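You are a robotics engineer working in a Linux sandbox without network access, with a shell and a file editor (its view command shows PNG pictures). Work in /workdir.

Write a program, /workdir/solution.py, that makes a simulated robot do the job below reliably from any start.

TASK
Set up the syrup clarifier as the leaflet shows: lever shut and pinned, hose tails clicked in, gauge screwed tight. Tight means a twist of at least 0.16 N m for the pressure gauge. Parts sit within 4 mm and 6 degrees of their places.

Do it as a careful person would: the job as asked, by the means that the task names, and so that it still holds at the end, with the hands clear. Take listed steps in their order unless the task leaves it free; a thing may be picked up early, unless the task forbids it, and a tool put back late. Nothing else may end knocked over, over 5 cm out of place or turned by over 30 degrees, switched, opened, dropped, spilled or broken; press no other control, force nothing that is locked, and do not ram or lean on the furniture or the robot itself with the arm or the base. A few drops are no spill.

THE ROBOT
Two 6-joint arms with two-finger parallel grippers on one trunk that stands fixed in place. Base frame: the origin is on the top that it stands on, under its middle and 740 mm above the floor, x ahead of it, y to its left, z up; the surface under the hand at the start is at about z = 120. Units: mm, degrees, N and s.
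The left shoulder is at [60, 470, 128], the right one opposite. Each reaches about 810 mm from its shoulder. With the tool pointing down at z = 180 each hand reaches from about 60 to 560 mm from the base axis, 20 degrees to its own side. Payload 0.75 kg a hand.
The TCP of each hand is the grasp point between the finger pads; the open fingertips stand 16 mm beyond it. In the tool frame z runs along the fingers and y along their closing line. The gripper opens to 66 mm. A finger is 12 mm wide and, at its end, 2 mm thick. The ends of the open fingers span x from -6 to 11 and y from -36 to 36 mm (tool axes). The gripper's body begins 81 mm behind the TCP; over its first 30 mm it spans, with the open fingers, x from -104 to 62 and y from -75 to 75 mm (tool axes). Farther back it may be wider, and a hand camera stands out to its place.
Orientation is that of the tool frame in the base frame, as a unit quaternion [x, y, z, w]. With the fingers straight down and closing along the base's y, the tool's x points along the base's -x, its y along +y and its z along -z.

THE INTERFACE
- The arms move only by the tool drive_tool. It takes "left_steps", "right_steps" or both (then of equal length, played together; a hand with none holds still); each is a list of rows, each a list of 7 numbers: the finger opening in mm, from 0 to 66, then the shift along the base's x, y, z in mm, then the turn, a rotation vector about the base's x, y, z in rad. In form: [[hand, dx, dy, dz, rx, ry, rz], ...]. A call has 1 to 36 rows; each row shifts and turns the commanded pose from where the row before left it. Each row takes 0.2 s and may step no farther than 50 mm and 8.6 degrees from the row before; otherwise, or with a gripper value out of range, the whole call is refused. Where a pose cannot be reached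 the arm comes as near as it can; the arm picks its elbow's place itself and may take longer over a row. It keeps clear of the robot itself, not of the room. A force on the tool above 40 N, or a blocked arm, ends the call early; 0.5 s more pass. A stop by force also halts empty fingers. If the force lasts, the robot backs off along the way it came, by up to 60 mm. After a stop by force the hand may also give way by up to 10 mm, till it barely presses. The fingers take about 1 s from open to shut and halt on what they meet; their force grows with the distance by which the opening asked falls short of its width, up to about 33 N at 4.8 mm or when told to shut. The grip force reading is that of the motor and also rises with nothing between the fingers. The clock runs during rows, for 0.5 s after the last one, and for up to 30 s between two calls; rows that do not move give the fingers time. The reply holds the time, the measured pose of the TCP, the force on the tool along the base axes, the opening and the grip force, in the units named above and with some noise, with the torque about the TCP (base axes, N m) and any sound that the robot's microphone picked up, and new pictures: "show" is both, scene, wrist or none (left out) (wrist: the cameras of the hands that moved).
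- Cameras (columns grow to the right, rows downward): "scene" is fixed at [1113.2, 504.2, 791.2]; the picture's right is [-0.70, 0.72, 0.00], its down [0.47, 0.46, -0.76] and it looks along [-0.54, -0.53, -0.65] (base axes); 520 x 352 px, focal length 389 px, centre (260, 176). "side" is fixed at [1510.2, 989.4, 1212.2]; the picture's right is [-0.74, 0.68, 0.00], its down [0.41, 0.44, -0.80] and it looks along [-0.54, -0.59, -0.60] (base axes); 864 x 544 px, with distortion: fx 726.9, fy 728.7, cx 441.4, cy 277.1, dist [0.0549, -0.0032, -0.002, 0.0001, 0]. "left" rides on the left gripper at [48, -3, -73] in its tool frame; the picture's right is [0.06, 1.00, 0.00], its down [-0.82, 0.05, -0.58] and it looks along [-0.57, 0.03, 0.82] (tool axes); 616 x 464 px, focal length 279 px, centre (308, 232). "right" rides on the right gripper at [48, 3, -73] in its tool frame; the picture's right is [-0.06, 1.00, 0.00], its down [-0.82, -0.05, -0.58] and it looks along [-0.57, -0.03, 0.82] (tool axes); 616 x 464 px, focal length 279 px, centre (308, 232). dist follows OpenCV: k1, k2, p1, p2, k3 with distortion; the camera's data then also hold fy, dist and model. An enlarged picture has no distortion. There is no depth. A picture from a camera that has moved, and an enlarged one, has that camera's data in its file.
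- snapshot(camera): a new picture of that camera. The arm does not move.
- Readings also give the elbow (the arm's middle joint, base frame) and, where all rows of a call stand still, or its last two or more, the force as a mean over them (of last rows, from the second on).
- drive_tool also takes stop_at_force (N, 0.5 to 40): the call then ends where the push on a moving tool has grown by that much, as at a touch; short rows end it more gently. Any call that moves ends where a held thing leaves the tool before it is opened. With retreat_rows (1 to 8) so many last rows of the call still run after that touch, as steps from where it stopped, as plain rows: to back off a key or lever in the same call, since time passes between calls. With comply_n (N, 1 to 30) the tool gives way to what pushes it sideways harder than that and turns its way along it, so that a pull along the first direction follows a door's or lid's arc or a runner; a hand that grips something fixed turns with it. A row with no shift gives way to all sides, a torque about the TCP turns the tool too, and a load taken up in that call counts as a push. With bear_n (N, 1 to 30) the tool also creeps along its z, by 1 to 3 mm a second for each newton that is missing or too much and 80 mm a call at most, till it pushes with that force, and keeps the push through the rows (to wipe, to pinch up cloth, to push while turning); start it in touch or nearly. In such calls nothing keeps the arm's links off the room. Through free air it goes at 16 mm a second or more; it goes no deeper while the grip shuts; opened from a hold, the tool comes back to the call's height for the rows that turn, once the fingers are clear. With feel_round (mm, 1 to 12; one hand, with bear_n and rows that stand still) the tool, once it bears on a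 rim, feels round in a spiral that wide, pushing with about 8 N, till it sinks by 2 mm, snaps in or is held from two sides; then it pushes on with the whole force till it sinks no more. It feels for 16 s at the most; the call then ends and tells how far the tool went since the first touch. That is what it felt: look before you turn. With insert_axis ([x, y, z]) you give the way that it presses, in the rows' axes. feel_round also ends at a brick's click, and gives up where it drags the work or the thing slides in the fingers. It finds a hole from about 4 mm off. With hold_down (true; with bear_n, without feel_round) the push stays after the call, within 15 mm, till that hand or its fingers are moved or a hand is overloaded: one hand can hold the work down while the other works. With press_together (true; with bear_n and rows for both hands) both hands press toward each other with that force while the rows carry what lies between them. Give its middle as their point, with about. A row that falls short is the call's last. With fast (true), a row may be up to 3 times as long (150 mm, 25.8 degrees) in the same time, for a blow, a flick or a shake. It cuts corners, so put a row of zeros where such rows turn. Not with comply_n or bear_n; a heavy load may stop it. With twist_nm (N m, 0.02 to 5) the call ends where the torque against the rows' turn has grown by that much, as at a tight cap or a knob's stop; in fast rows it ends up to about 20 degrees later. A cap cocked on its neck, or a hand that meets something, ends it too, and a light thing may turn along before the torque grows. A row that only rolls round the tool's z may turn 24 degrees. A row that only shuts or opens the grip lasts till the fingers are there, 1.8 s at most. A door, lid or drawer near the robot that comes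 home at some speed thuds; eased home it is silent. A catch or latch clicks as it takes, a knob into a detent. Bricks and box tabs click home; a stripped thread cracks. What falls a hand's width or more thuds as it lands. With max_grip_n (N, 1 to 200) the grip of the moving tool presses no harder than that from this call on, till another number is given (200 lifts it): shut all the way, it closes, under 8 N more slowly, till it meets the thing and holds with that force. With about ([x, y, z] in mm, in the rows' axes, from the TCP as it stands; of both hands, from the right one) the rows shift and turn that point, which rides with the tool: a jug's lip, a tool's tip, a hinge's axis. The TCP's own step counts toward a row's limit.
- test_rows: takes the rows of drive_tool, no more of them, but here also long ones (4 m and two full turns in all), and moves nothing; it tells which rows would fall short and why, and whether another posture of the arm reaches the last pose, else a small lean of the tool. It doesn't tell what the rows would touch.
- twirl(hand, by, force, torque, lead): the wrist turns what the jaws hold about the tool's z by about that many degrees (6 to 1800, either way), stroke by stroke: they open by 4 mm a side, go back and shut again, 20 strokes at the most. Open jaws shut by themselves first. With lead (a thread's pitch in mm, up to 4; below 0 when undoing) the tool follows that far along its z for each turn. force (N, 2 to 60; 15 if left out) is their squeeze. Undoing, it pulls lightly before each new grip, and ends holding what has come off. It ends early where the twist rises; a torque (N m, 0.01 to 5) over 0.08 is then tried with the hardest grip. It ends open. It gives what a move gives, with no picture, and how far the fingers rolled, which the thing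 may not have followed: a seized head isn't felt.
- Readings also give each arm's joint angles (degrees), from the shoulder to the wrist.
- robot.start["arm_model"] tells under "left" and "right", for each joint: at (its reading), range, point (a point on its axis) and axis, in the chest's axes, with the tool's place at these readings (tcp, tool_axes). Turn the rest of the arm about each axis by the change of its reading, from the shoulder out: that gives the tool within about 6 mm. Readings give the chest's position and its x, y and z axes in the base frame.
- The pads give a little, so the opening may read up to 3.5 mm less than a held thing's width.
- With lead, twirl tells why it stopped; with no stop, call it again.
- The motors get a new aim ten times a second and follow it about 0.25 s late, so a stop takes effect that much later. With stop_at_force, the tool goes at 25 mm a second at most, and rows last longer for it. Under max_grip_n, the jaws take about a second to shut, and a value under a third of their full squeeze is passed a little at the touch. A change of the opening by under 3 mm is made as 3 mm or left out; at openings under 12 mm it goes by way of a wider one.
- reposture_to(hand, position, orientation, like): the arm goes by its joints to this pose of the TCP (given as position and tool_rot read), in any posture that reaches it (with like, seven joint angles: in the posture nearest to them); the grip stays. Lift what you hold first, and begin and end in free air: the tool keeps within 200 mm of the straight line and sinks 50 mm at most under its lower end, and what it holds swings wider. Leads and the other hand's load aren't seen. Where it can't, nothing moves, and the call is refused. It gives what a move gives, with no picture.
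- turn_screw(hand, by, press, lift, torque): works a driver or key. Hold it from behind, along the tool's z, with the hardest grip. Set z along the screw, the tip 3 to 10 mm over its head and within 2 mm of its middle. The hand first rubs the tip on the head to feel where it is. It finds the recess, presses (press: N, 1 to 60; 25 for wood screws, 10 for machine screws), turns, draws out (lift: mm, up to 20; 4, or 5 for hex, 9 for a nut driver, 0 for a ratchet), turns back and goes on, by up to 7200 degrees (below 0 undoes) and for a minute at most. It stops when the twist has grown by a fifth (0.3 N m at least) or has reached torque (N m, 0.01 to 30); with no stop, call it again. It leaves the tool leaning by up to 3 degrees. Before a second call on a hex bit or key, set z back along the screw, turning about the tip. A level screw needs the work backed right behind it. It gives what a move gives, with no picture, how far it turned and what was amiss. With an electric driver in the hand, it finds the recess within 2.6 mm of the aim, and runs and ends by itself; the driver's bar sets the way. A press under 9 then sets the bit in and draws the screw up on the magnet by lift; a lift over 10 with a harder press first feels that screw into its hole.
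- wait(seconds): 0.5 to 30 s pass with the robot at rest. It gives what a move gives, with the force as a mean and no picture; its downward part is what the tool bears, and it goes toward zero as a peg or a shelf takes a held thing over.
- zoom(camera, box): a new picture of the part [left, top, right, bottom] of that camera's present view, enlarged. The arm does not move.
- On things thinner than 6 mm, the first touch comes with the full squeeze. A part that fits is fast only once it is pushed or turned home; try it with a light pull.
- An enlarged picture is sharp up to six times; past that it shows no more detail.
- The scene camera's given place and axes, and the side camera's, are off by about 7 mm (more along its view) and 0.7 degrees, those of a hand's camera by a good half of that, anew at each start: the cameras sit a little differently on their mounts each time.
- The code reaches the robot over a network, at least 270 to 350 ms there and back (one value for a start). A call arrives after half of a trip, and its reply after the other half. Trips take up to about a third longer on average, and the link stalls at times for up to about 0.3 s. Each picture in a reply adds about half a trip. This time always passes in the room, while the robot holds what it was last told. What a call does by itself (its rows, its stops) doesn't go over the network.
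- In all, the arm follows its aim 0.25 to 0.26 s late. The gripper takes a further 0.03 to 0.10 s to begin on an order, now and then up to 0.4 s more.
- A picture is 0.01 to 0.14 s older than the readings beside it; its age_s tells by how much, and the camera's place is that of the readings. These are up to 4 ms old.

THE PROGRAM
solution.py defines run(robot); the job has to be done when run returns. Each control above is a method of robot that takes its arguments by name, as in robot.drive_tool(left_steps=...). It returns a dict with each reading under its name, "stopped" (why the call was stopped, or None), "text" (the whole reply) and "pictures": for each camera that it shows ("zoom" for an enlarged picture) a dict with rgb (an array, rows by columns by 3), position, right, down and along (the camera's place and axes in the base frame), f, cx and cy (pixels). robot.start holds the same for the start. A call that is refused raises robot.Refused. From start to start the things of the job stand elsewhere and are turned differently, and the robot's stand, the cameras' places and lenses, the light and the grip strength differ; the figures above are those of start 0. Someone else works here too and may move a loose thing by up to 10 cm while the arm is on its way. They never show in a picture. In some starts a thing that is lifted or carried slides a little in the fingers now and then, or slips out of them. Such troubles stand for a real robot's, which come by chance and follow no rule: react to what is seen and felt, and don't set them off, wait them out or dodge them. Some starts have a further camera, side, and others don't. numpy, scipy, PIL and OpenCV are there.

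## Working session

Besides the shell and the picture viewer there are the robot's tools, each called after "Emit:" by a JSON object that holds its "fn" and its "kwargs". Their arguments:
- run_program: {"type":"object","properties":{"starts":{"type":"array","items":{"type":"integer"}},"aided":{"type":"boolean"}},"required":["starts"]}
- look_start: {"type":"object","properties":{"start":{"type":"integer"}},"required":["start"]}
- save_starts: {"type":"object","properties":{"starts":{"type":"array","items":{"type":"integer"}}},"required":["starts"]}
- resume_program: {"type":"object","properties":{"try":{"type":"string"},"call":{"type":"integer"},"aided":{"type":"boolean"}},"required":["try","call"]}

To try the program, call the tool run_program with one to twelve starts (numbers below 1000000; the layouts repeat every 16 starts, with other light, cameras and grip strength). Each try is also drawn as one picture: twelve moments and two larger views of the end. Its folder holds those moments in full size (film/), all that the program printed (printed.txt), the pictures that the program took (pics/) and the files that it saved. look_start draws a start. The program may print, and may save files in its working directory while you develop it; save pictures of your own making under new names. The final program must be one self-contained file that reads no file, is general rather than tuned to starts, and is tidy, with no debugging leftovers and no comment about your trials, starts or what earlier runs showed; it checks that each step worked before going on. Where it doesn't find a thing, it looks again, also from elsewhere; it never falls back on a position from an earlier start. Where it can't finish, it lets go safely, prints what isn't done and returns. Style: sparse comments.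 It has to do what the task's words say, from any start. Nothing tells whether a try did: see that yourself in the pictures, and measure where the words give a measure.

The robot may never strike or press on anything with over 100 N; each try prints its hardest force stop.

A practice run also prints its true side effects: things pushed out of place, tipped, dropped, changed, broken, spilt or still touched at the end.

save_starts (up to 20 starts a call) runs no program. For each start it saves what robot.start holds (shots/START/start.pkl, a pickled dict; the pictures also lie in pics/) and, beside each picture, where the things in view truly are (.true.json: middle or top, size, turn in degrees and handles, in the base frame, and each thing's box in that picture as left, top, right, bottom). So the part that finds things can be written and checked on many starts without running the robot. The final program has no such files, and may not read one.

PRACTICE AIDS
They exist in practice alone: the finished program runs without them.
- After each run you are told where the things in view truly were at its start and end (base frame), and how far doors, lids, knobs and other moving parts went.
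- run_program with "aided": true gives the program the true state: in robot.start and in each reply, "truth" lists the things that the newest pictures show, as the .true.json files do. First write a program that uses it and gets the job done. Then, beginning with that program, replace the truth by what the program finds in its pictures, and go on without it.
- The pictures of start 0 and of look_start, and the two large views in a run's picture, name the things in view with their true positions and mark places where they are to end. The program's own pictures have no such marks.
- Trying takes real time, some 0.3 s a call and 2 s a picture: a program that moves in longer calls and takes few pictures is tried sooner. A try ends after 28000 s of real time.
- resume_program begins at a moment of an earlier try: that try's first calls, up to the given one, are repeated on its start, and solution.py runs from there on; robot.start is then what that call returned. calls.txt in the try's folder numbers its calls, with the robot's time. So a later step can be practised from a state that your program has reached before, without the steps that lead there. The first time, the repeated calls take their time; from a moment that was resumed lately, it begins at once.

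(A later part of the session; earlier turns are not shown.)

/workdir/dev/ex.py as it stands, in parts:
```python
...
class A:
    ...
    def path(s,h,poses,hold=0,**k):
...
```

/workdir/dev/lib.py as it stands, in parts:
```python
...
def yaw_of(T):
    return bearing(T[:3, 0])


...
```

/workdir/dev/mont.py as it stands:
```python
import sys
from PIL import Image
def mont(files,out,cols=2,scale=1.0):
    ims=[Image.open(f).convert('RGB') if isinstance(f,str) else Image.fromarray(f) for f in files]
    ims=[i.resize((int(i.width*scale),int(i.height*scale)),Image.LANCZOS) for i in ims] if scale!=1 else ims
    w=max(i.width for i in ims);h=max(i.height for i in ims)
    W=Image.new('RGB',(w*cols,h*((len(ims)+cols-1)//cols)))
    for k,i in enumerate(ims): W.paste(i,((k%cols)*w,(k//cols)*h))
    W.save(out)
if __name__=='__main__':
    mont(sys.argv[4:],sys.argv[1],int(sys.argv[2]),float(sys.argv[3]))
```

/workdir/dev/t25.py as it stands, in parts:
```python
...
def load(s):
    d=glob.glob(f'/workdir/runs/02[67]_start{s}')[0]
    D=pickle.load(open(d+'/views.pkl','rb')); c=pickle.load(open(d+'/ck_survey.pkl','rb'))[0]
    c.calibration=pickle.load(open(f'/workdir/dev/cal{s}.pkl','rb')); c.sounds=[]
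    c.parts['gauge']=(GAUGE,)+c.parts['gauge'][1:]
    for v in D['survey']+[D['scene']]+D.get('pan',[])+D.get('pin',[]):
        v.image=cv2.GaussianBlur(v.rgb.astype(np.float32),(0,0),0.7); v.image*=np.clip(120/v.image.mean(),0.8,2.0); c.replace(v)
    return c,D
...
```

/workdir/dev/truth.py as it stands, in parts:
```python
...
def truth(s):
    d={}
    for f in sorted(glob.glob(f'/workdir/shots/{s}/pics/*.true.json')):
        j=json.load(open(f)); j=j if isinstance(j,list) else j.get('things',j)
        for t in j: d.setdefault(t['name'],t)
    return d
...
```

```bash
cd /workdir; cat src/f_loose.py src/f_press.py src/g_handling.py src/h_plates.py
```

```text
# ---------------------------------------------------------------- finding loose parts

LOOSE_REGION = (330, 720, -140, 560)


def blobs(views, colour, region, heights, others, size, cell):
    """Places where all views that should show it have a patch of the colour and about this size, best first."""
    xs, ys = np.arange(*region[:2], cell), np.arange(*region[2:], cell)
    disc = lambda mm: cv2.getStructuringElement(cv2.MORPH_ELLIPSE, (2 * int(mm / cell / 2) + 1,) * 2)
    scores = []
    for z in heights:
        total, count = 0, 0
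        grid = np.stack([*np.meshgrid(xs[::2], ys[::2], indexing='ij'), np.full((len(xs[::2]), len(ys[::2])), z)], -1)
        for view in views:
            image = view.level(z, xs, ys)
            if colour == 'black':
                patch = np.minimum(cv2.morphologyEx(np.log(image[..., 1] + 10), cv2.MORPH_BLACKHAT, disc(2 * size)), 0.7) / 0.7
                patch *= np.clip((150 - image.max(-1)) / 60, 0, 1)
            else:
                patch = colour_score(image, colour)
            patch = cv2.GaussianBlur(cv2.morphologyEx(patch, cv2.MORPH_OPEN, disc(0.6 * size)), (0, 0), 0.25 * size / cell)
            shown = view.shows(grid.reshape(-1, 3), others).reshape(grid.shape[:2]).astype(np.float32)
            shown = cv2.resize(shown, None, fx=2, fy=2)[:len(xs), :len(ys)]
            total, count = total + shown * np.sqrt(patch), count + shown
        scores.append(total / np.maximum(count + 0.3, 2.3))
    scores, found = np.array(scores), []
    while len(found) < 3 and scores.max() > 0.3:
        k, i, j = np.unravel_index(scores.argmax(), scores.shape)
        found.append((scores.max(), np.array([xs[i], ys[j], heights[k]])))
        scores[:, np.hypot(xs[:, None] - xs[i], ys - ys[j]) < 1.5 * size] = 0
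    return found


def scan(shape, poses, views, others, span, count):
    """Slides each pose through a cube, rates it by the edges in all views, and fits the best. Gives a pose and its share of edges."""
    grid = np.mgrid[-span:span + 0.1:1.25, -span:span + 0.1:1.25, -span:span + 0.1:1.25].reshape(3, -1).T
    middle, layers = np.mean([apply(T, shape.middle) for T in poses], 0), []
    for view in views:
        shifts = np.round(view.project(middle + grid) - view.project(middle)).astype(int)
        reach = min(np.abs(shifts).max(), 70)
        layers.append((view, [np.pad(e, reach + 80) for e in edge_scores(view.image)], reach, np.clip(shifts + reach, 0, 2 * reach)))
    found = []
    for T in poses:
        total = np.where(grid[:, 2] + apply(T, shape.skin)[:, 2].min() > -3, 0.0, -9.0)
        for view, maps, reach, shifts in layers:
            _, u, normal = view.outline(shape, T)
            k = some(len(u), 160)
            corners = zip(u[k].round().astype(int) + 80, direction_bin(normal[k, 0], normal[k, 1]))
            if len(k) > 12:
                total += sum(maps[b][y:y + 2 * reach + 1, x:x + 2 * reach + 1] for (x, y), b in corners)[shifts[:, 1], shifts[:, 0]] / len(k)
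        found.append((total.max(), at(*grid[total.argmax()]) @ T))
    free = (T for _, T in sorted(found, key=lambda f: -f[0]) if clearance(shape, T, others, 0) > -4)
    fits = [fit(shape, T, views, spread_of(2, 2, 2, 5, 5, 5), others, (6, 5, 4, 3, 2.5)) for T in itertools.islice(free, count)]
    shown = lambda T: sum(len(v.outline(shape, T, others)[0]) for v in views) / (1 + sum(len(shape.visible(apply(inv(T), v.pose[:3, 3]))) for v in views))
    return max(((T, share * min(1, shown(T) + 0.25)) for T, _, share in fits), key=lambda f: f[1], default=(poses[0], 0.0))


def head_of(shape):
    """The colour, middle and size of a small part's coloured body."""
    piece = [p for p in shape.pieces if p.colour][-1]
    corners = np.r_[piece.low, piece.high]
    return piece.colour, corners.mean(0), np.ptp(corners, axis=0).max()


def guess_small(cell, name, views):
    shape = cell.parts[name][0]
    colour, middle, size = head_of(shape)
    found = blobs(views, colour, LOOSE_REGION, (9, 20, 33, 48), cell.things(name), size, 2.0)
    trace('blobs', name, *found)
    return [at(*point - middle) for _, point in found]


def resolve_small(cell, name, T, views):
    shape = cell.parts[name][0]
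    middle = head_of(shape)[1]
    turns = [rz(yaw) for yaw in range(0, 180, 15)] + [rz(yaw) @ ry(tilt) for yaw in range(0, 360, 8) for tilt in (70, 80, 90, 100, 110)]
    return scan(shape, [at(*apply(T, middle)) @ U @ at(*-middle) for U in turns], views, cell.things(name), 15, 8)


def guess_pan(cell, name, views):
    others = cell.things(name) + [(Shape([box(-90, 138, -95, 70, 0, 60)], 10), cell.frame('press'))]
    stances = [rz(yaw) @ U for yaw in range(0, 360, 7) for U in (at(), at(z=11), at(z=9) @ ry(14), at(z=9) @ ry(-14))]
    starts = [T for view in views for _, T in search(PAN, view, LOOSE_REGION, stances, 3.0, 6) if clearance(PAN, T, others, 0) > -9]
    fits = sorted((fit(PAN, T, views, spread_of(4, 4, 4, 5, 10, 4), cell.things(name)) for T in starts), key=lambda f: -f[2])
    trace('pan guesses', *(np.r_[share, T[:3, 3]] for T, _, share in fits[:3]))
    return [T for T, _, share in fits[:3] if share > 0.3]


def resolve_pan(cell, name, T, views):
    turns = itertools.product((-4, -2, 0, 2, 4, 176, 178, 180, 182, 184), (-8, -4, 0, 4, 8), (-18, -12, -6, 0, 6, 12, 18))
    return scan(PAN, [at(*T[:3, 3]) @ rz(yaw_of(T) + a) @ rx(b) @ ry(c) for a, b, c in turns], views, cell.things(name), 15, 8)


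# ---------------------------------------------------------------- bringing the press within reach

OUTLINES = {'press': [(-95, -100), (143, -100), (165, 40), (143, 75), (-95, 75)], 'rack': rectangle(-150, 150, -78.5, 78.5),
            'tray': rectangle(-146, 38.6, -111, 111), 'leaflet': rectangle(-210, 210, -96.5, 96.5)}


def outline_of(name, T):
    return np.array(OUTLINES[name]) @ T[:2, :2].T + T[:2, 3]


def gaps(outline, others, places):
    """The least gap, seen from above, between the other convex outlines and this one at each place."""
    least = np.inf
    for other in others:
        sides = np.r_[np.roll(outline, 1, 0) - outline, other - np.roll(other, 1, 0)]
        axes = sides[:, ::-1] * (-1, 1) / norm(sides)[:, None]
        least = np.minimum(least, ((other @ axes.T).min(0) - (outline @ axes.T).max(0) - places @ axes.T).max(-1))
    return least


def press_at(x, y, yaw):
    return flat(x, y, yaw) @ inv(at(*PRESS_MIDDLE))


def place_of(T):
    return np.r_[apply(T, PRESS_MIDDLE)[:2], yaw_of(T)]


# Points of the press with the distance from a shoulder up to which the work there is easy, and a weight.
REACH_FOR_STACK = [('left', (200, -175), 545, 1), ('right', (70, 164), 490, 1.2), ('left', PORT, 660, 0.5), ('right', PORT, 540, 0.3)]
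REACH_FOR_GAUGE = [('left', PORT, 640, 1), ('right', PORT, 525, 1)]

# Where the press can be pinched: the point, the direction of the closing line and the thickness.
HANDLES = [*(((x, y, 103), 90, 7.4) for x in (24, 52, 80, 116) for y in (-58, 58)),
           *(((x, 0, 120), 90, 33) for x in (-74, -54)), *(((-16, y, 125), 0, 32) for y in (-56, -34, 34, 56)),
           ((138.5, 42, 110), 0, 7.5), ((138.5, -64, 113), 0, 7.5), ((118.3, -36, 126), 0, 48)]


def neighbours(cell):
    return [outline_of(name, cell.where(name)) for name in ('rack', 'tray', 'leaflet')]


def awkwardness(needs, places, yaw):
    return sum(weight * np.maximum(0, norm(places + apply(press_at(0, 0, yaw), (*point, 0))[:2] - SHOULDERS[side][:2]) - easy) ** 2
               for side, point, easy, weight in needs)


def best_place(cell, needs, yaws):
    now, others = place_of(cell.frame('press')), neighbours(cell)
    places = np.mgrid[370:600:3, -130:100:3].reshape(2, -1).T
    options = []
    for yaw in yaws:
        tight = np.maximum(0, 10 - gaps(outline_of('press', press_at(0, 0, yaw)), others, places))
        cost = awkwardness(needs, places, yaw) + 30 * tight ** 2 + 1.5 * norm(places - now[:2]) + 2 * abs(wrap(yaw - now[2]))
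        options.append((cost.min(), *places[cost.argmin()], yaw))
    return np.array(min(options)[1:], float)


def press_way(cell, goal):
    """Places (x, y, yaw) some 8 mm apart that lead the press to the goal, clear of its neighbours."""
    start, others, scale = place_of(cell.frame('press')), neighbours(cell), np.array([1, 1, 2.1])
    goal = np.r_[goal[:2], start[2] + wrap(goal[2] - start[2])]
    count = int(norm((goal - start) * scale) / 16) + 3

    def faults(x):
        way = np.vstack([start, x.reshape(-1, 3), goal])
        room = np.array([[gaps(outline_of('press', press_at(0, 0, p[2])), [o], p[:2]) for o in others] for p in way[1:-1]])
        return np.r_[(np.diff(way, axis=0) * scale).ravel(), 2 * np.maximum(0, 10 - room).ravel(), 0.5 * np.maximum(0, way[:, 0] - 550)]

    way = np.vstack([start, least_squares(faults, np.linspace(start, goal, count)[1:-1].ravel(), diff_step=1e-3, max_nfev=25).x.reshape(-1, 3), goal])
    length = np.r_[0, np.cumsum(norm(np.diff(way, axis=0) * scale))]
    marks = np.linspace(0, length[-1], int(length[-1] / 8) + 2)
    return np.stack([np.interp(marks, length, way[:, j]) for j in range(3)], 1)


def choose_handles(cell, way):
    """A hold for each hand, far apart, that lasts as far along the way as can be. Gives them and that length."""
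    poses, press = [press_at(*p) for p in way[::2]], [(cell.whole('press'), at(z=0))]
    around, options = cell.things('press'), {}
    for arm in (cell.left, cell.right):
        options[arm] = []
        for (point, closing, thick), tilt, cant, roll in itertools.product(HANDLES, range(-60, 61, 15), (0, -18, 18), (0, 180)):
            G = at(*point) @ leaning(closing + 90, tilt) @ rx(cant) @ rz(roll)
            strains = list(itertools.takewhile(lambda s: s < 0.9, (strain(arm.side, P @ G) for P in poses)))
            if strains and strain(arm.side, poses[0] @ G @ at(z=-40)) < 1 and min(
                    clearance(cell.hand(thick + 16), G @ at(z=z), press) for z in (0, -20)) > 2:
                clear = lambda k: cell.room(arm, poses[k] @ G, around, thick + 16) > 10
                last = len(list(itertools.takewhile(clear, range(len(strains)))))
                if last > 1 or last == len(poses):
                    options[arm].append((G, thick, last, np.mean(strains[:last]) + abs(cant) / 12))

    def merit(pair):
        (A, _, last_a, strain_a), (B, _, last_b, strain_b) = pair
        apart = norm(A[:2, 3] - B[:2, 3])
        return min(last_a, last_b, 9) + min(apart, 200) / 12 + min(0, apart - 135) / 5 - 1.5 * (strain_a + strain_b)

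    for a, b in sorted(itertools.product(*options.values()), key=merit, reverse=True):
        if min(clearance(cell.hand(a[1] + 16), a[0] @ at(z=z), [(cell.hand(b[1] + 16), b[0] @ at(z=z))]) for z in (0, -40)) > 15:
            return {cell.left: a[:2], cell.right: b[:2]}, min(len(way), 2 * min(a[2], b[2]))
    raise Trouble('the hands find no hold on the press')


def drag(cell, holds, way):
    """Both hands take some of the press's weight and slide it along the way."""
    for arm, (G, thick) in holds.items():
        cell.travel(arm, cell.frame('press') @ G @ at(z=-40), thick + 16)
    cell.drive({arm: arm.line(cell.frame('press') @ G) for arm, (G, _) in holds.items()})
    cell.grip({arm: 0 for arm in holds})
    trace('held', [(arm.width, thick) for arm, (_, thick) in holds.items()])
    held = {arm: inv(cell.frame('press')) @ arm.pose for arm in holds}

    def felt():
        (a, b), (c, d) = [G[:3, 3] for G in held.values()], [arm.pose[:3, 3] for arm in held]
        return flat(*(c + d)[:2] / 2, bearing(d - c) - bearing(b - a)) @ at(*-(a + b)[:2] / 2)

    if all(arm.width > thick - 4.5 for arm, (_, thick) in holds.items()):
        for places in [way[:1], *np.array_split(way[1:], len(way) // 3 + 1), way[-1:], way[-1:]]:
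            ways = {arm: [inverse(arm.side, at(z=9) @ press_at(*p) @ G) for p in places for _ in range(2)] for arm, G in held.items()}
            stopped = cell.drive(ways) if len(places) else None
            trace('drag', places[-1:], place_of(felt()), *[np.r_[arm.force, arm.aim[0] - arm.joints[0], arm.trim[0], arm.width] for arm in held])
            if stopped:
                break
            for arm in held:
                lag = arm.aim[0] - arm.joints[0]
                arm.trim[0] = np.clip(arm.trim[0] + 1.5 * lag, -4.5 - lag, 4.5 - lag)
    cell.relax(*holds)
    cell.calibration.loosen('press', 3, 2, felt())
    cell.grip({arm: thick + 16 for arm, (_, thick) in holds.items()})
    cell.drive({arm: arm.line(arm.pose @ at(z=-45)) for arm in holds})


def bring_press(cell, needs, yaws):
    goal = best_place(cell, needs, yaws)
    for _ in range(8):
        off = place_of(cell.frame('press')) - goal
        trace('press off', goal, off)
        if norm(off[:2]) < 12 and abs(wrap(off[2])) < 4.5:
            return
        way = press_way(cell, goal)
        holds, length = choose_handles(cell, way)
        drag(cell, holds, way[:length])
        for arm in holds:
            cell.park(arm)
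        cell.relocate('press')
# ---------------------------------------------------------------- taking and letting go


def best_grip(cell, arm, name, grips, goals, opening, gap=2.5):
    """Of the grips (a cost and the tool's pose on the part), the easiest that has room here and at the goals."""
    X, obstacles = cell.where(name), cell.obstacles(arm, name)
    rated = [(max(strain(arm.side, T) for T in (X @ G, X @ G @ at(z=-40), *(Y @ G for Y in goals))), cost, G) for cost, G in grips]
    for effort, cost, G in sorted(rated, key=lambda r: r[0] + r[1]):
        poses = (X @ G, X @ G @ at(z=-20), *(Y @ G for Y in goals))
        if effort < 1 and all(cell.room(arm, T, obstacles, opening, gap) >= gap for T in poses):
            trace('grip', name, effort, cost, 180 - tilt_of(X @ G))
            return G
    raise Trouble(f'the {arm.side} hand finds no grip on the {name}')


def take(cell, arm, name, G, thick, **options):
    """From just short of the grip: moves in and shuts on the part."""
    T = cell.where(name) @ G
    arm.move(T, 7)
    arm.settle(T, within=1.5, tries=2)
    arm.grip(0, **options)
    trace('take', name, arm.width, thick, untwist(inv(T) @ arm.pose))
    if not max(thick - 4, 0.4) < arm.width < thick + 5:
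        let_go(cell, arm, thick + 14)
        raise Trouble(f'the fingers missed the {name}')
    off = untwist(inv(arm.pose) @ T) * (1, 0, 1, 0, 1, 0)
    cell.put(name, arm.side, arm.pose @ twist(off) @ inv(G))
    arm.load = name


def tool_for(cell, name, X):
    """The tool's pose that has the part in the hand at X."""
    return X @ inv(cell.parts[name][2])


def let_go(cell, arm, opening, carrier=None, X=None, back=45):
    if arm.load:
        cell.put(arm.load, carrier, X)
        arm.load = None
    arm.grip(opening)
    arm.trim = np.zeros(6)
    arm.move(arm.pose @ at(z=-back), 12)


# ---------------------------------------------------------------- the plates


def plate_grips(tab):
    spots = [(0, tab + 2, 11)] + [(0.35, y, -9) for y in (0, 15, 30) if y > tab + 22]
    return [(cost + abs(tilt - 35) / 100, at(0, y, z) @ leaning(-90, tilt) @ at(z=-13))
            for cost, y, z in spots for tilt in range(15, 61, 5)]


def stack_plate(cell, kind, filled):
    """Hangs the next plate of the kind in the press, where so many mm are filled."""
    arm, (half, tab, _) = cell.right, PLATE_KINDS[kind]
    names = [n for n, (_, carrier, _) in cell.parts.items() if n.startswith(kind) and carrier == 'rack']
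    name = names[-1 if kind == 'pad' else 0]
    hung = lambda x, z=0, y=0: cell.frame('press') @ at(x, y, PRESS_TOP + z)
    entry = min(filled + half + 22, (filled + 86.7) / 2 + 3)
    goals = [at(z=130) @ cell.where(name), hung(entry, 125, 40), hung(entry, 88), hung(entry, 30)]
    G = best_grip(cell, arm, name, plate_grips(tab), goals, 2 * half + 9, 1.5)
    cell.travel(arm, cell.where(name) @ G @ at(z=-50), 2 * half + 10)
    cell.calibration.loosen('rack', 0.5, 0.2)
    cell.observe(cell.picture('right'), 'rack')
    take(cell, arm, name, G, 2 * half)
    arm.move(at(z=132) @ arm.pose, 12)
    cell.travel(arm, tool_for(cell, name, hung(entry, 125, 40)))
    view = cell.picture('left')
    cell.observe(view, 'press')
    cell.refit(name, [view], spread_of(0.7, 4, 4, 5, 0.5, 0.5), wide=True)
    shot(name + 'a', view, cell.things())
    obstacles = cell.obstacles(arm)
    x = next((x for x in np.arange(filled + half, entry) if
              clearance(cell.hand(2 * half + 4), tool_for(cell, name, hung(x)), obstacles) > 0), entry)
    way = [hung(entry, 88), hung(entry, 4), hung(x, 4), hung(x, -1.5)]
    for X in way:
        stopped = arm.move(tool_for(cell, name, X), 8)
        trace('  plate', untwist(inv(X) @ cell.where(name)), arm.force, stopped)
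    let_go(cell, arm, 2 * half + 6, 'press', hung(x))
    pushed = 0
    for other, (shape, carrier, _) in sorted(cell.parts.items(), key=lambda item: item[1][2][0, 3]):
        if carrier == 'press' and shape in PLATES.values() and other != name:
            cell.put(other, 'press', hung(pushed + shape.high[0]))
            pushed += 2 * shape.high[0]
    trace('hung', name, x, filled + half)
    return name


def stack_plates(cell):
    P = cell.frame('press')
    avoid = [(Shape([box(-40, 130, -80, 200, 100, 420)], 20), P)]
    cell.watch(cell.left, apply(P, [(50, -50, 250), (50, 50, 250), (50, 0, 150), (0, 0, 135)]), 290, P[:3, :3] @ (-1, 0, -0.6), avoid)
    filled = 0
    for kind in STACK:
        stack_plate(cell, kind, filled)
        filled += 2 * PLATE_KINDS[kind][0]
```

```bash
cd /workdir; cat src/j_lever.py src/k_plugs.py src/z_trace.py dev/harness.py dev/build.py dev/truth.py; cat dev/t25.py dev/t27.py; cat runs/025_start9/solution.py
```

```text
# ---------------------------------------------------------------- the lever


def lever_at(cell, angle):
    return cell.frame('press') @ at(*PIVOT) @ rz(angle)


def see_lever(cell):
    """The lever's angle, as the left hand's camera finds it."""
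    for direction in ((0.2, -0.2, -1), (0.6, -0.1, -1)):
        marks = apply(cell.frame('press'), [(105, 0, 139), (105, -70, 139), (170, 0, 139)])
        cell.watch(cell.left, marks, 210, direction)
        view = cell.look('left', 'press')
        red, top = colour_score(view.image, 'red'), [(x, y, 139) for x in range(0, 70, 5) for y in (-7, 0, 7)]
        redness = lambda a: cv2.remap(red, view.project(apply(lever_at(cell, a), top))[None].astype(np.float32), None, cv2.INTER_LINEAR).mean()
        cell.put('lever', 'press', lever_at(cell, max(np.arange(LEVER_SHUT - 3, LEVER_OPEN + 3), key=redness)))
        if cell.observe(view, 'press') and cell.refit('lever', [view], spread_of(0.4, 0.4, 0.4, 0.05, 0.05, 4)) > 0.4:
            angle = yaw_of(cell.parts['lever'][2])
            cell.put('lever', 'press', lever_at(cell, angle))
            shot(f'lever{angle:.0f}', view, cell.things(), 1)
            return angle
    raise Trouble('the lever is not to be seen')


def choose_brace(cell, arm, near, hands):
    """A hold on the press near a point of it, clear of the other hand's poses. Gives its cost, pose and thickness."""
    P, obstacles, options = cell.frame('press'), cell.things(), []
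    for (point, closing, thick), tilt, cant, roll in itertools.product(HANDLES, range(-60, 61, 10), range(-30, 31, 10), (0, 180)):
        G = at(*point) @ leaning(closing + 90, tilt) @ rx(cant) @ rz(roll) @ at(z=-4)
        effort = max(strain(arm.side, P @ G @ at(z=z)) for z in (0, -40))
        if effort < 0.9:
            options.append((effort + abs(cant) / 40 + abs(tilt) / 150 + norm(np.subtract(point[:2], near)) / 60, G, thick))
    for cost, G, thick in sorted(options, key=lambda o: o[0]):
        if all(cell.room(arm, P @ G @ at(z=z), obstacles, thick + 14, 3) > 1 for z in (0, -20, -40)) and cell.room(arm, P @ G, hands, thick) > 12:
            return cost, G, thick
    raise Trouble(f'the {arm.side} hand finds no hold on the press')


def swing_lever(cell, arm, helper, angle, end, stride):
    """One hand holds the press; the other turns the lever, pushing harder where it sticks."""
    grips = [(tilt / 150, at(KNOB, 0, 156) @ leaning(azimuth, tilt, roll) @ at(z=-4))
             for tilt in range(5, 76, 10) for azimuth in range(0, 360, 15) for roll in (0, 180)]
    arc = [lever_at(cell, a) for a in np.linspace(angle, end, 5)]
    cell.park(helper)
    G = best_grip(cell, arm, 'lever', grips, arc, 36)
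    near = apply(at(*PIVOT) @ rz(end), (KNOB, 0, 0))[:2]
    cost, B, thick = choose_brace(cell, helper, near, [(cell.hand(36), X @ G @ at(z=z)) for X in arc for z in (0, -45)])
    trace('brace', cost, B[:3, 3], B[:3, 2])
    cell.travel(arm, cell.where('lever') @ G @ at(z=-45), 44)
    cell.travel(helper, cell.frame('press') @ B @ at(z=-40), thick + 14)
    cell.drive({arm: arm.line(cell.where('lever') @ G, 7), helper: helper.line(cell.frame('press') @ B, 7)})
    cell.grip({arm: 0, helper: 0})
    knob = apply(inv(G), (KNOB, 0, 156))
    force, held = 0, helper.joints
    while arm.width > 15 and helper.width > thick - 3 and force < 32 and angle > end + 4:
        target = max(angle - stride, end)
        push = -force * lever_at(cell, (angle + target) / 2)[:3, 1]
        arm.trim, helper.trim = arm.lead(push, knob), helper.lead(-0.6 * push - (0, 0, 8 + 0.3 * force))
        stopped = cell.drive({arm: [inverse(arm.side, lever_at(cell, a) @ G) for a in np.linspace(angle, target, 5)[1:]], helper: [held]})
        last, angle = angle, bearing(apply(inv(lever_at(cell, 0)) @ arm.pose, knob))
        trace('lever', target, angle, force, 'F', arm.force @ lever_at(cell, angle)[:3, :3], helper.force @ lever_at(cell, angle)[:3, :3], apply(inv(lever_at(cell, angle)) @ arm.pose, knob), helper.pose[:3, 3] - forward(helper.side, held)[:3, 3], helper.width, [t.get('now') for t in cell.readings.get('truth', []) if 'lever' in t['name']])
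        if stopped or norm(helper.pose[:2, 3] - forward(helper.side, held)[:2, 3]) > 12:
            break
        force = force + 3 if last - angle < 4 else max(0, force + min(0, angle - target - 2))
    cell.relax(arm, helper)
    let_go(cell, arm, 44)
    let_go(cell, helper, thick + 14)
    cell.put('lever', 'press', lever_at(cell, angle))
    cell.park(cell.right)


def shut_lever(cell):
    for _ in range(4):
        angle = see_lever(cell)
        trace('lever at', angle, place_of(cell.frame('press')))
        if angle < LEVER_SHUT + 1.5:
            return
        if angle > LEVER_OPEN - 6:
            swing_lever(cell, cell.right, cell.left, angle, angle - 18, 2)
        else:
            swing_lever(cell, cell.left, cell.right, angle, LEVER_SHUT - 7, 12)
    raise Trouble('the lever does not shut')
# ---------------------------------------------------------------- pin, tails and gauge


def round_grips(height, tilts, spins=range(0, 360, 15), deep=11):
    return [(abs(tilt - 25) / 100 + roll / 900, at(z=height) @ leaning(spin, tilt, roll) @ at(z=-deep))
            for tilt in tilts for spin in spins for roll in (0, 180)]


def plan_plug(cell, arm, name, grips, seat, opening):
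    """A grip on the part where it is, and the pose on its seat that suits the arm with that grip."""
    X, obstacles, options = cell.where(name), cell.obstacles(arm, name), []
    for i, (cost, G) in enumerate(grips):
        here = max(strain(arm.side, T) for T in (X @ G, X @ G @ at(z=-40), at(z=30) @ X @ G))
        for aside in range(-45, 46, 15) if here < 1 else ():
            Y = seat @ rz(arm.radial(seat[:3, 3]) + aside - bearing((seat @ G)[:3, 2]))
            there = max(strain(arm.side, at(z=z) @ Y @ G) for z in (0, 35))
            if there < 1:
                options.append((cost + 0.5 * here + there + abs(aside) / 120, i, G, Y))
    cramped = set()
    for cost, i, G, Y in sorted(options, key=lambda o: o[0]):
        if i in cramped or any(cell.room(arm, X @ G @ at(z=z), obstacles, opening, 2) < 1 for z in (0, -20, -40)):
            cramped.add(i)
        elif all(cell.room(arm, Y @ G @ at(z=z), obstacles, opening, 2) > 1 for z in (0, -25)):
            trace('plan', name, cost, 180 - tilt_of(X @ G), 180 - tilt_of(Y @ G), G[:3, 0])
            return G, inv(cell.frame('press')) @ Y
    return None, None


def sight(cell, name, seat, wide=False):
    """Finds the part against its seat with both hands' cameras. Gives its pose on the seat and the share of edges met."""
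    P, views = cell.frame('press'), []
    middle = (apply(P @ seat, (0, 0, -8)) + apply(cell.where(name), cell.parts[name][0].middle)) / 2
    for camera in SHOULDERS:
        view = cell.picture(camera, middle, 55)
        U, _, share = fit(cell.whole('press'), P, [view], spread_of(1.5, 1.5, 1.5, 0.15, 0.15, 0.15), cell.things('press'), (12, 8, 5, 3, 2.5))
        trace('   seat', camera, share, untwist(inv(P) @ U))
        if share > 0.35:
            view.pose = P @ inv(U) @ view.pose
            view.hands = [(shape, P @ inv(U) @ T) for shape, T in view.hands]
            views.append(view)
    if not views:
        raise Trouble('the press is not where it was')
    share = cell.refit(name, views, spread_of(3, 3, 3, 4, 4, 3), wide, (12, 8, 5, 3, 2.5))
    for view in views:
        shot(f'{name}{cell.robot.n}{view.camera}', view, cell.things(), 1)
    return inv(P @ seat) @ cell.where(name), share


def lower_into(cell, name, seat):
    """Brings the tip of the part in the left hand into the mouth of its seat."""
    arm, length = cell.left, -cell.parts[name][0].low[2]
    tip = lambda: apply(cell.parts[name][2], (0, 0, -length))
    above = lambda z: tool_for(cell, name, cell.frame('press') @ seat @ at(z=length + z))
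    cell.travel(arm, above(25))
    cell.look('right', 'press')
    arm.move(above(9), 5)
    sight(cell, name, seat, wide=True)
    for height in (4, 2.5, 2, 2):
        arm.move(above(height), 3)
        arm.settle(above(height), tip(), within=0.5, tries=3)
        X, share = sight(cell, name, seat)
        trace('  tip', apply(X, (0, 0, -length)), tilt_of(X), share)
        if norm(apply(X, (0, 0, -length))[:2]) < 0.6 and height < 4:
            break
    for depth in (2, 5, 8):
        arm.move(above(-depth), 2)
        trace('  in', depth, apply(inv(cell.frame('press') @ seat) @ cell.where(name), (0, 0, -length)), arm.force)


def press_home(cell, name, seat, forces):
    """Pushes the part down its seat, ever harder. Gives whether it clicked."""
    arm = cell.left
    T, point = tool_for(cell, name, cell.frame('press') @ seat), cell.parts[name][2][:3, 3]
    arm.move(T, 2)
    trim, cell.sounds = arm.trim.copy(), []
    for force in forces:
        arm.trim = trim + arm.lead(np.array([0, 0, -force]), point)
        stopped = cell.drive({arm: [arm.aim] * 2})
        X = inv(cell.frame('press') @ seat) @ cell.where(name)
        trace('  push', force, untwist(X), arm.force, cell.sounds)
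        if stopped or cell.sounds:
            break
    return bool(cell.sounds)


def watch_seat(cell, G, seat):
    T = cell.frame('press') @ seat
    across = rz(cell.left.radial(T[:3, 3]) + 90)[:3, 0] - (0, 0, 0.6)
    avoid = [(cell.hand(30), at(z=z) @ T @ G) for z in (0, 40, 80)]
    cell.watch(cell.right, apply(T, [(0, 0, 0), (0, 0, 10), (0, 0, 20)]), 220, across, avoid)


def plug(cell, name, grips, mouth, thick):
    """Takes a part from the tray and lowers it into its seat. Gives the seat's pose on the press."""
    arm = cell.left
    G, seat = plan_plug(cell, arm, name, grips, cell.frame('press') @ mouth, thick + 10)
    cell.travel(arm, cell.where(name) @ G @ at(z=-45), thick + 12)
    cell.look('left', 'tray')
    watch_seat(cell, G, seat)
    take(cell, arm, name, G, thick)
    arm.move(at(z=30) @ arm.pose, 5)
    lower_into(cell, name, seat)
    return seat


def fit_tail(cell, colour):
    arm = cell.left
    seat = plug(cell, colour, round_grips(10, range(10, 71, 10)), at(*SOCKETS[colour], 142), 19)
    clicked = press_home(cell, colour, seat, range(6, 37, 5))
    cell.relax(arm)
    let_go(cell, arm, 29, 'press')
    trace('seated', clicked, untwist(sight(cell, colour, seat)[0]))


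def fit_gauge(cell):
    arm = cell.left
    seat = plug(cell, 'gauge', round_grips(DIAL + 3, range(10, 71, 10), (0, 180), 6), at(*PORT, 139.7), 20)
    press_home(cell, 'gauge', seat, (3, 6))
    trace('seated', untwist(sight(cell, 'gauge', seat)[0]))
    return seat
TRACE = [None]


def trace(*items):
    with np.printoptions(suppress=True, precision=2, linewidth=200):
        print(*(round(i, 2) if isinstance(i, float) else i for i in items), file=TRACE[0] or open('trace.txt', 'a'))


def shot(name, view, items, k=1.5):
    im = cv2.resize(view.rgb, None, fx=k, fy=k, interpolation=cv2.INTER_CUBIC)
    for j, (m, T) in enumerate(items):
        i, u, n = view.outline(m, T, items[:j] + items[j + 1:])
        for a, b in zip(u, n):
            a = (a + .5) * k - .5
            t = np.array([b[1], -b[0]]) * 0.8
            cv2.line(im, tuple(((a - t) * 16).astype(int)), tuple(((a + t) * 16).astype(int)), (255, 0, 255), 1, cv2.LINE_AA, 4)
    cv2.imwrite(name.replace(' ', '_') + '.png', im[..., ::-1])
import pickle, copy, traceback, time, os
import lib
from lib import *
class Spy:
    """Counts calls, logs them, and remembers the last truth."""
    def __init__(s,robot,n=0):
        s._r=robot; s.start=robot.start; s.Refused=robot.Refused; s.n=n; s.log=[]; s.cell=None; s.truth={}; s.verbose=False; s.pics=[]
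    def __getattr__(s,name):
        f=getattr(s._r,name)
        def g(**k):
            r=f(**k); s.n+=1
            for t in r.get('truth',[]) or []: s.truth[t['name']]=t
            c=s.cell
            if r.get('stopped') or s.verbose: trace('   call',s.n,name,{a:b for a,b in k.items() if 'steps' not in a},r['text'][:600].replace('\n',' | ') if s.verbose else r['stopped'])
            for l in r['text'].split('\n'):
                if (':' not in l and name not in('zoom','snapshot')) or 'sound' in l or 'heard' in l: trace('   call',s.n,'SAYS',l)
            if c and 't' in r:
                s.log.append(dict(n=s.n,name=name,k={a:b for a,b in k.items() if 'steps' not in a},sides=[h for h in SHOULDERS if h+'_steps' in k],r={a:b for a,b in r.items() if a not in('pictures','truth')},
                   **{h:dict(cmd=getattr(c,h).command.copy(),play=getattr(c,h).play.copy(),aim=getattr(c,h).aim.copy(),trim=getattr(c,h).trim.copy()) for h in SHOULDERS}))
            return r
        return g
def save(cell,name):
    r=cell.robot; sh=cell.shapes; cell.robot=None; cell.shapes={}
    pickle.dump((cell,r.n,r.start),open(f'ck_{name}.pkl','wb')); cell.robot=r; cell.shapes=sh
    trace('CHECKPOINT',name,'call',r.n,'t',cell.readings['t'])
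def begin(robot,path=None,cls=None):
    cls=cls or getattr(lib,'Job',Cell)
    if path:
        cell,n,start=pickle.load(open(path,'rb')); spy=Spy(robot,n); spy.start=start; cell.robot=spy; cell.__class__=cls; cell.sounds=[]
        for a in (cell.left,cell.right): a.adrift=getattr(a,'adrift',False)
        for k,(sh,c,T) in cell.parts.items():
            new={'press':PRESS,'rack':RACK,'tray':TRAY,'lever':LEVER,'gauge':GAUGE,'leaflet':LEAFLET,'pin':PIN,'pan':getattr(lib,'PAN',None),**TAILS}.get(k) or PLATES[k.split()[0]]
            cell.parts[k]=(new,c,T)
    else:
        spy=Spy(robot); cell=cls(spy)
    spy.cell=cell
    old=cell.picture
    return cell
def finish(cell):
    pickle.dump(cell.robot.log,open('log.pkl','wb'))
def overlay(view,items,k=2,col=(255,0,255)):
    im=cv2.resize(view.rgb,None,fx=k,fy=k,interpolation=cv2.INTER_CUBIC)
    for j,(m,T) in enumerate(items):
        i,u,n=view.outline(m,T,items[:j]+items[j+1:])
        for a,b in zip(u,n):
            a=(a+.5)*k-.5; t=np.array([b[1],-b[0]])*1.2
            cv2.line(im,tuple(((a-t)*16).astype(int)),tuple(((a+t)*16).astype(int)),col,1,cv2.LINE_AA,4)
    return im
def shot(name,view,items,k=1.5):
    cv2.imwrite(name+'.png',overlay(view,items,k)[...,::-1])
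import glob
s=''.join(open(f).read() for f in sorted(glob.glob('/workdir/src/*.py')))
open('/workdir/dev/lib.py','w').write(s.rstrip()+'\n')
import sys,json,glob; sys.path.insert(0,'/workdir/dev')
from harness import *
from mont import mont
lib.TRACE[0]=sys.stdout
np.set_printoptions(suppress=True,precision=2,linewidth=200)
def truth(s):
    d={}
    for f in sorted(glob.glob(f'/workdir/shots/{s}/pics/*.true.json')):
        j=json.load(open(f)); j=j if isinstance(j,list) else j.get('things',j)
        for t in j: d.setdefault(t['name'],t)
    return d
def start(s): return pickle.load(open(f'/workdir/shots/{s}/start.pkl','rb'))
if __name__=='__main__':
    for s in range(16):
        d=truth(s); print(s,{k:(v['centre'],v.get('yaw')) for k,v in d.items() if 'clarifier' in k or 'tray' in k or 'stand' in k}); 
    print(sorted({k for s in range(16) for k in truth(s)}))
    print(truth(5)['clarifier leaflet'],truth(5)['lock pin'],truth(5)['syrup clarifier'])
def offline(s,cls=Cell):
    L=pickle.load(open('/workdir/dev/layouts.pkl','rb'))[s]
    class R: pass
    R.start=start(s); c=cls(R)
    for k in REGIONS: c.calibration.loosen(k,0,0,L[k])
    c.parts['leaflet']=(LEAFLET,None,L['leaflet'])
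    for a in (c.left,c.right):
        T=PARKED[a.side]; c.readings[a.side+'_position']=T[:3,3]; c.readings[a.side+'_tool_rot']=Rotation.from_matrix(T[:3,:3]).as_quat(); a.halt()
    return c
from truth import *
def load(s):
    d=glob.glob(f'/workdir/runs/02[67]_start{s}')[0]
    D=pickle.load(open(d+'/views.pkl','rb')); c=pickle.load(open(d+'/ck_survey.pkl','rb'))[0]
    c.calibration=pickle.load(open(f'/workdir/dev/cal{s}.pkl','rb')); c.sounds=[]
    c.parts['gauge']=(GAUGE,)+c.parts['gauge'][1:]
    for v in D['survey']+[D['scene']]+D.get('pan',[])+D.get('pin',[]):
        v.image=cv2.GaussianBlur(v.rgb.astype(np.float32),(0,0),0.7); v.image*=np.clip(120/v.image.mean(),0.8,2.0); c.replace(v)
    return c,D
if __name__=='__main__':
    for key in ('scene','pin'):
        ims=[]
        for s in range(16):
            c,D=load(s); v=D[key] if key=='scene' else D.get(key,[D['scene']])[0]
            im=cv2.resize(v.rgb,(480,325 if key=='scene' else 360),interpolation=cv2.INTER_AREA).copy(); cv2.putText(im,str(s),(5,25),0,0.9,(255,255,0),2); ims.append(im)
            if key=='pin': print(s,[(D['truth'][k]['centre'],D['truth'][k]['tilt'],D['truth'][k]['foot_top_z']) for k in('drip pan','lock pin') if k in D['truth']])
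        cv2.imwrite(f'/workdir/pics/{key}.png',np.vstack([np.hstack(ims[i:i+4]) for i in range(0,16,4)])[...,::-1])
from t25 import *
import io
ims=[]
for s in map(int,sys.argv[2:]):
    c,D=load(s); buf=io.StringIO(); lib.TRACE[0]=buf
    c.parts['pan']=(PAN,None,at(z=-500)); c.parts['pin']=(PIN,None,at(z=-500))
    wide=[D['scene']]+[v for v in D['survey'] if v.camera=='left'][:2]
    t0=time.time()
    for v in D['pin']:
        k=0.55; v.rgb=cv2.resize(v.rgb,None,fx=k,fy=k,interpolation=cv2.INTER_AREA); v.f*=k; v.centre=(v.centre+.5)*k-.5; v.size=np.array(v.rgb.shape[1::-1])
        v.image=cv2.GaussianBlur(v.rgb.astype(np.float32),(0,0),0.7); v.image*=np.clip(120/v.image.mean(),0.8,2.0)
    if sys.argv[1]=='pan':
        G=guess_pan(c,'pan',wide); T,sh=resolve_pan(c,'pan',G[0],D['pan']); t=D['truth']['drip pan']
        print(s,round(sh,2),apply(T,(0,-1.3,20))-t['centre'],round(wrap(yaw_of(T)-t['yaw'])),round(tilt_of(T)),t['tilt'],round(time.time()-t0),buf.getvalue()[:150].strip(),flush=True)
        pickle.dump(T,open(f'/workdir/dev/pan{s}.pkl','wb'))
    else:
        c.put('pan',None,pickle.load(open(f'/workdir/dev/pan{s}.pkl','rb')))
        G=guess_small(c,'pin',wide); R=[resolve_small(c,'pin',g,D['pin']) for g in G]; T,sh=max(R,key=lambda r:r[1]); t=D['truth']['lock pin']; print([round(r[1],2) for r in R],end=' ')
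        print(s,round(sh,2),apply(T,(0,0,-3))-t['centre'],round(tilt_of(T)),t['tilt'],round(time.time()-t0),flush=True)
        pickle.dump(T,open(f'/workdir/dev/pin{s}.pkl','wb'))
        cv2.imwrite(f'/workdir/pics/pin{s:02d}.png',overlay(D['pin'][1],[(PIN,T)],2)[130:380,190:490,::-1])
import sys; sys.path.insert(0,'/workdir/dev')
from harness import *
def tr(c):
    c.call('zoom',camera='scene',box=[200,100,330,190])
    return [(t['centre'],t['yaw'],t['tilt']) for t in c.readings.get('truth', []) if 'gauge' in t['name']]
def run(robot):
    c=begin(robot,'/workdir/runs/024_start9/ck_gauge_in.pkl')
    try:
        L,R=c.left,c.right
        S=c.frame('press')@at(*PORT,139.7)
        about=lambda a,T: S@rz(a)@inv(S)@T
        T=forward('left',L.aim)
        n=len(list(itertools.takewhile(lambda a: strain('left',about(-a,T))<1.0,range(5,180,5))))
        trace('left can turn',5*n)
        for a in range(10,5*n+1,10):
            c.drive({L:[inverse('left',about(-b,T)) for b in (a-5,a)]})
            trace('L',a,untwist(inv(S)@c.where('gauge')),L.force,np.array(c.readings['left_moment']),c.sounds)
        trace(tr(c))
        c.relax(L)
        let_go(c,L,36,'press')
        trace(tr(c))
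        c.park(R)
        c.watch(L,apply(S,[(0,0,0),(0,0,40)]),330,rz(L.radial(S[:3,3]))[:3,0]-(0,0,0.5),[(Shape([rod(0,0,130,30,300)],15),S)])
        yaw=yaw_of(inv(S)@c.where('gauge'))
        for k in range(12):
            opts=[]
            for spin,tilt,roll in itertools.product((0,90,180,270),range(10,51,5),(0,180)):
                G=at(z=DIAL)@leaning(spin,tilt,roll)@at(z=-2)
                if strain('right',S@rz(yaw)@G@at(z=-40))>=1: continue
                n=len(list(itertools.takewhile(lambda a: strain('right',S@rz(yaw-a)@G)<0.9,range(0,95,5))))
                if n>2: opts.append((-n+tilt/30,spin,tilt,roll,5*(n-1),G))
            _,spin,tilt,roll,by,G=min(opts,key=lambda o:o[0])
            thick=42 if spin%180 else 20
            trace('stroke',k,spin,tilt,roll,by)
            c.travel(R,S@rz(yaw)@G@at(z=-45),60)
            if k==0: c.look('right','press'); S=c.frame('press')@at(*PORT,139.7)
            R.move(S@rz(yaw)@G,7); R.settle(S@rz(yaw)@G,(0,0,0),within=1.0,tries=2)
            R.grip(0)
            trace(' width',R.width,np.array(c.readings['right_moment']))
            done=False
            for a in range(10,by+1,10):
                c.drive({R:[inverse('right',S@rz(yaw-b)@G) for b in (a-5,a)]})
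                m=np.array(c.readings['right_moment'])
                trace('  R',a,untwist(inv(S@rz(yaw-a)@G)@R.pose),R.force,m,R.width,c.sounds)
                if abs(m[2])>0.9: done=True; break
            yaw=yaw_of(inv(S)@R.pose@inv(G))
            c.relax(R)
            R.grip(60); R.move(R.pose@at(z=-45),12)
            c.put('gauge','press',S@rz(yaw))
            trace('yaw',wrap(yaw+yaw_of(S)),tr(c))
            shot(f'g{k}',c.picture('left',apply(S,(0,0,20)),50),c.things(),1)
            if done: break
    finally: finish(c)
```

```bash
cd /workdir; ls runs | tr '\n' ' '; ls shots/9/pics; python3 - <<'E'
import sys; sys.path.insert(0,'dev')
from truth import *
for s in range(16):
    d=truth(s)
    print(s,*[(k[:8],[round(x) for x in d[k]['centre']],round(d[k].get('yaw',0)),round(d[k].get('tilt',0) or 0)) for k in d if k in('drip pan','lock pin','syrup clarifier') or 'tray' in k])
print(truth(9).keys())
print(truth(9)['drip pan'])
E
```

```text
002_start3 003_start3 004_start3 005_start0 006_start0 007_start0 008_start0 009_start0 010_start0 011_start0 011_start5 011_start8 012_start5 013_start9 014_start9 015_start9 016_start9 017_start9 018_start9 019_start9 020_start9 021_start9 022_start9 023_start9 024_start9 025_start9 026_start0 026_start1 026_start2 026_start3 026_start4 026_start5 026_start6 026_start7 027_start10 027_start11 027_start12 027_start13 027_start14 027_start15 027_start8 027_start9 000_left.json
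000_left.png
000_left.true.json
000_right.json
000_right.png
000_right.true.json
000_scene.json
000_scene.png
000_scene.true.json
000_side.json
000_side.png
000_side.true.json
0 ('syrup cl', [540, 5, 71], 90, 0) ('drip pan', [501, 220, 31], 44, 0) ('lock pin', [622, 363, 19], -98, 90)
1 ('syrup cl', [536, 46, 71], 168, 0) ('drip pan', [537, 241, 31], -79, 0) ('lock pin', [682, 353, 12], 33, 102)
2 ('syrup cl', [497, 32, 71], -19, 0) ('drip pan', [459, 250, 31], -81, 0) ('lock pin', [591, 286, 14], 81, 111)
3 ('syrup cl', [540, -102, 71], 85, 0) ('drip pan', [650, 107, 31], 69, 8) ('lock pin', [525, 139, 19], 118, 90)
4 ('syrup cl', [513, -52, 71], 94, 0) ('drip pan', [506, 162, 31], -123, 0) ('lock pin', [637, 345, 21], -139, 0)
5 ('syrup cl', [468, 3, 71], 89, 0) ('drip pan', [559, 229, 30], 72, 7) ('lock pin', [386, 269, 19], 163, 90)
6 ('syrup cl', [455, 23, 71], 68, 0) ('drip pan', [451, 277, 31], -89, 0) ('lock pin', [545, 190, 21], -4, 0)
7 ('syrup cl', [517, -41, 71], 87, 0) ('drip pan', [539, 157, 29], -88, 17) ('lock pin', [468, 377, 8], -82, 90)
8 ('syrup cl', [491, -41, 71], -93, 0) ('drip pan', [638, 139, 29], -93, 15) ('lock pin', [672, 348, 21], -37, 0)
9 ('syrup cl', [534, -22, 71], -3, 0) ('drip pan', [500, 199, 31], -123, 0) ('lock pin', [646, 310, 21], -103, 0)
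10 ('syrup cl', [528, 4, 71], 166, 0) ('drip pan', [545, 211, 31], 79, 0) ('lock pin', [516, 358, 19], 27, 90)
11 ('syrup cl', [518, -18, 71], -172, 0) ('drip pan', [607, 174, 29], 91, 14) ('lock pin', [445, 342, 21], -86, 0)
12 ('syrup cl', [527, 21, 71], 76, 0) ('drip pan', [514, 300, 31], 87, 0) ('lock pin', [595, 235, 21], -143, 0)
13 ('syrup cl', [541, 54, 71], 93, 0) ('drip pan', [604, 236, 29], -96, 11) ('lock pin', [645, 345, 8], 170, 90)
14 ('syrup cl', [461, -36, 71], 103, 0) ('drip pan', [505, 250, 31], 86, 0) ('lock pin', [449, 199, 21], -105, 0)
15 ('syrup cl', [557, -43, 71], 24, 0) ('drip pan', [645, 151, 30], -85, 19) ('lock pin', [502, 323, 19], 114, 90)
dict_keys(['syrup clarifier', 'filter pad', 'hollow frame', 'ribbed plate', 'end plate', 'drip pan', 'lock pin', 'hose tail', 'pressure gauge', 'lamp battery'])
{'name': 'drip pan', 'centre': [500.0, 199.0, 31.0], 'size': [67.0, 153.0, 40.0], 'yaw': -123.0, 'tilt': 0, 'foot_top_z': [11.0, 51.0], 'box': [303, 190, 396, 287]}
```

View /workdir/start0/pics/000_side.png

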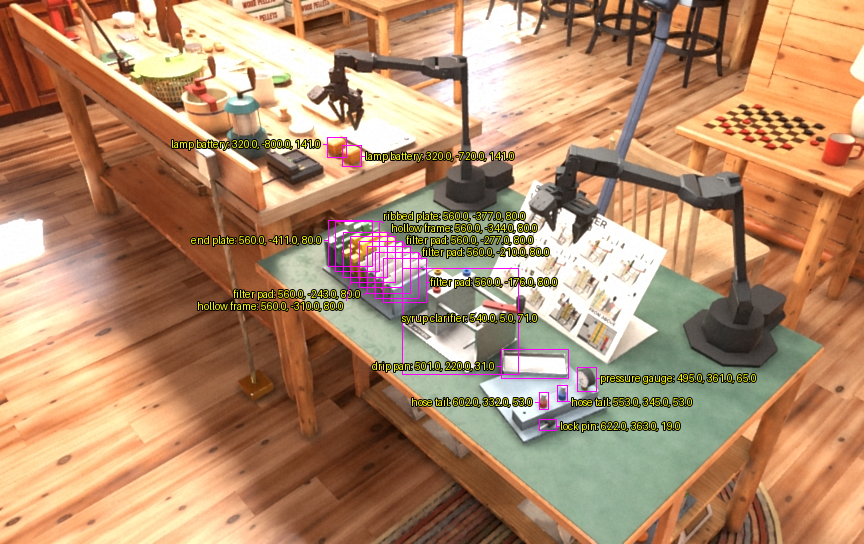

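```bash
cd /workdir; cat runs/026_start0/solution.py; cat dev/t19.py | head -40; cat dev/par.sh; python3 - <<'E'
import sys; sys.path.insert(0,'dev')
from truth import *
L=pickle.load(open('dev/layouts.pkl','rb'))
for s in range(16): print(s,*[(k,round(T[0,3]),round(T[1,3]),round(yaw_of(T))) for k,T in L[s].items()])
E
```

```text
import sys; sys.path.insert(0,'/workdir/dev')
from harness import *
def run(robot):
    c=begin(robot)
    try:
        tr={t['name']:t for t in robot.start['truth']}
        views=[]; old=c.picture
        def pic(*a,**k):
            v=old(*a,**k); views.append(v); return v
        c.picture=pic
        c.survey()
        del c.picture
        save(c,'survey')
        data=dict(survey=[c.replace(v) for v in views if v.camera!='right' and v.hands])
        data['scene']=c.picture('scene',np.array([540,270,20.]),220)
        tr.update(c.robot.truth)
        for name,key in (('pan','drip pan'),('pin','lock pin')):
            if key not in tr: print('no truth',key); continue
            p=np.array(tr[key]['centre'],float); data[name]=[]
            for aside in (-50,50):
                d=rz(c.left.radial(p)+aside)[:3,0]*0.6-(0,0,1)
                c.watch(c.left,[p],200,d,gap=40)
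                data[name].append(c.picture('left',p,110 if name=='pan' else 60))
        c.park(c.left)
        data['truth']=tr
        for vs in (data['survey'],[data['scene']],data.get('pan',[]),data.get('pin',[])):
            for v in vs: v.image=None
        pickle.dump(data,open('views.pkl','wb'))
    finally: finish(c)
from truth import *
import sys
for s in map(int,sys.argv[1:]):
    c=offline(s); t0=time.time()
    goal=best_place(c,REACH_FOR_STACK,range(100,131,3)); print('start',s,place_of(c.frame('press')),'->',goal,awkwardness(REACH_FOR_STACK,goal[:2],goal[2]).round())
    for k in range(8):
        way=press_way(c,goal); g=[gaps(outline_of('press',press_at(0,0,p[2])),neighbours(c),p[:2]) for p in way]
        try: H,n=choose_handles(c,way)
        except Trouble as e: print('   ',e); break
        print('   n',n,'of',len(way),'min gap',round(min(g),1),'to',way[n-1],[(G[:2,3].tolist(),round(180-tilt_of(G))) for G,_ in H.values()],round(time.time()-t0,1))
        c.calibration.loosen('press',0,0,press_at(*way[n-1]))
        if n==len(way): break
#!/bin/bash
# usage: par.sh script args... (appends starts 0-7 / 8-15)
export OMP_NUM_THREADS=1 OPENBLAS_NUM_THREADS=1; cd /workdir/dev
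python3 "$@" 0 1 2 3 4 5 6 7 > /tmp/a.txt 2>&1 & python3 "$@" 8 9 10 11 12 13 14 15 > /tmp/b.txt 2>&1; wait; cat /tmp/a.txt /tmp/b.txt
0 ('press', 527, -19, 88) ('rack', 560, -283, 89) ('tray', 570, 336, 74) ('leaflet', 252, 119, 86)
1 ('press', 557, 29, 168) ('rack', 529, -267, 86) ('tray', 558, 346, 92) ('leaflet', 215, -25, 101)
2 ('press', 478, 52, -19) ('rack', 485, -288, 99) ('tray', 481, 334, 86) ('leaflet', 224, -60, 94)
3 ('press', 526, -125, 85) ('rack', 564, -391, 90) ('tray', 545, 251, 85) ('leaflet', 228, -76, 71)
4 ('press', 502, -77, 94) ('rack', 550, -357, 96) ('tray', 564, 303, 90) ('leaflet', 227, 57, 80)
5 ('press', 455, -21, 89) ('rack', 498, -301, 87) ('tray', 449, 379, 87) ('leaflet', 198, 20, 88)
6 ('press', 434, 5, 68) ('rack', 500, -300, 91) ('tray', 507, 347, 90) ('leaflet', 191, 2, 84)
7 ('press', 503, -64, 87) ('rack', 551, -346, 86) ('tray', 505, 313, 92) ('leaflet', 215, -102, 74)
8 ('press', 504, -18, -92) ('rack', 558, -354, 98) ('tray', 555, 301, 91) ('leaflet', 213, 16, 86)
9 ('press', 511, -8, -4) ('rack', 535, -289, 90) ('tray', 536, 336, 89) ('leaflet', 242, -65, 86)
10 ('press', 549, -13, 167) ('rack', 525, -335, 94) ('tray', 557, 306, 80) ('leaflet', 239, -23, 95)
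11 ('press', 543, -27, -172) ('rack', 537, -310, 86) ('tray', 553, 335, 86) ('leaflet', 223, -125, 80)
12 ('press', 509, 1, 75) ('rack', 540, -299, 93) ('tray', 523, 393, 86) ('leaflet', 241, -76, 79)
13 ('press', 529, 30, 92) ('rack', 516, -245, 85) ('tray', 525, 388, 94) ('leaflet', 256, 85, 85)
14 ('press', 455, -62, 104) ('rack', 512, -349, 90) ('tray', 512, 353, 86) ('leaflet', 178, 11, 95)
15 ('press', 530, -41, 24) ('rack', 540, -343, 93) ('tray', 521, 291, 94) ('leaflet', 233, 19, 100)
```

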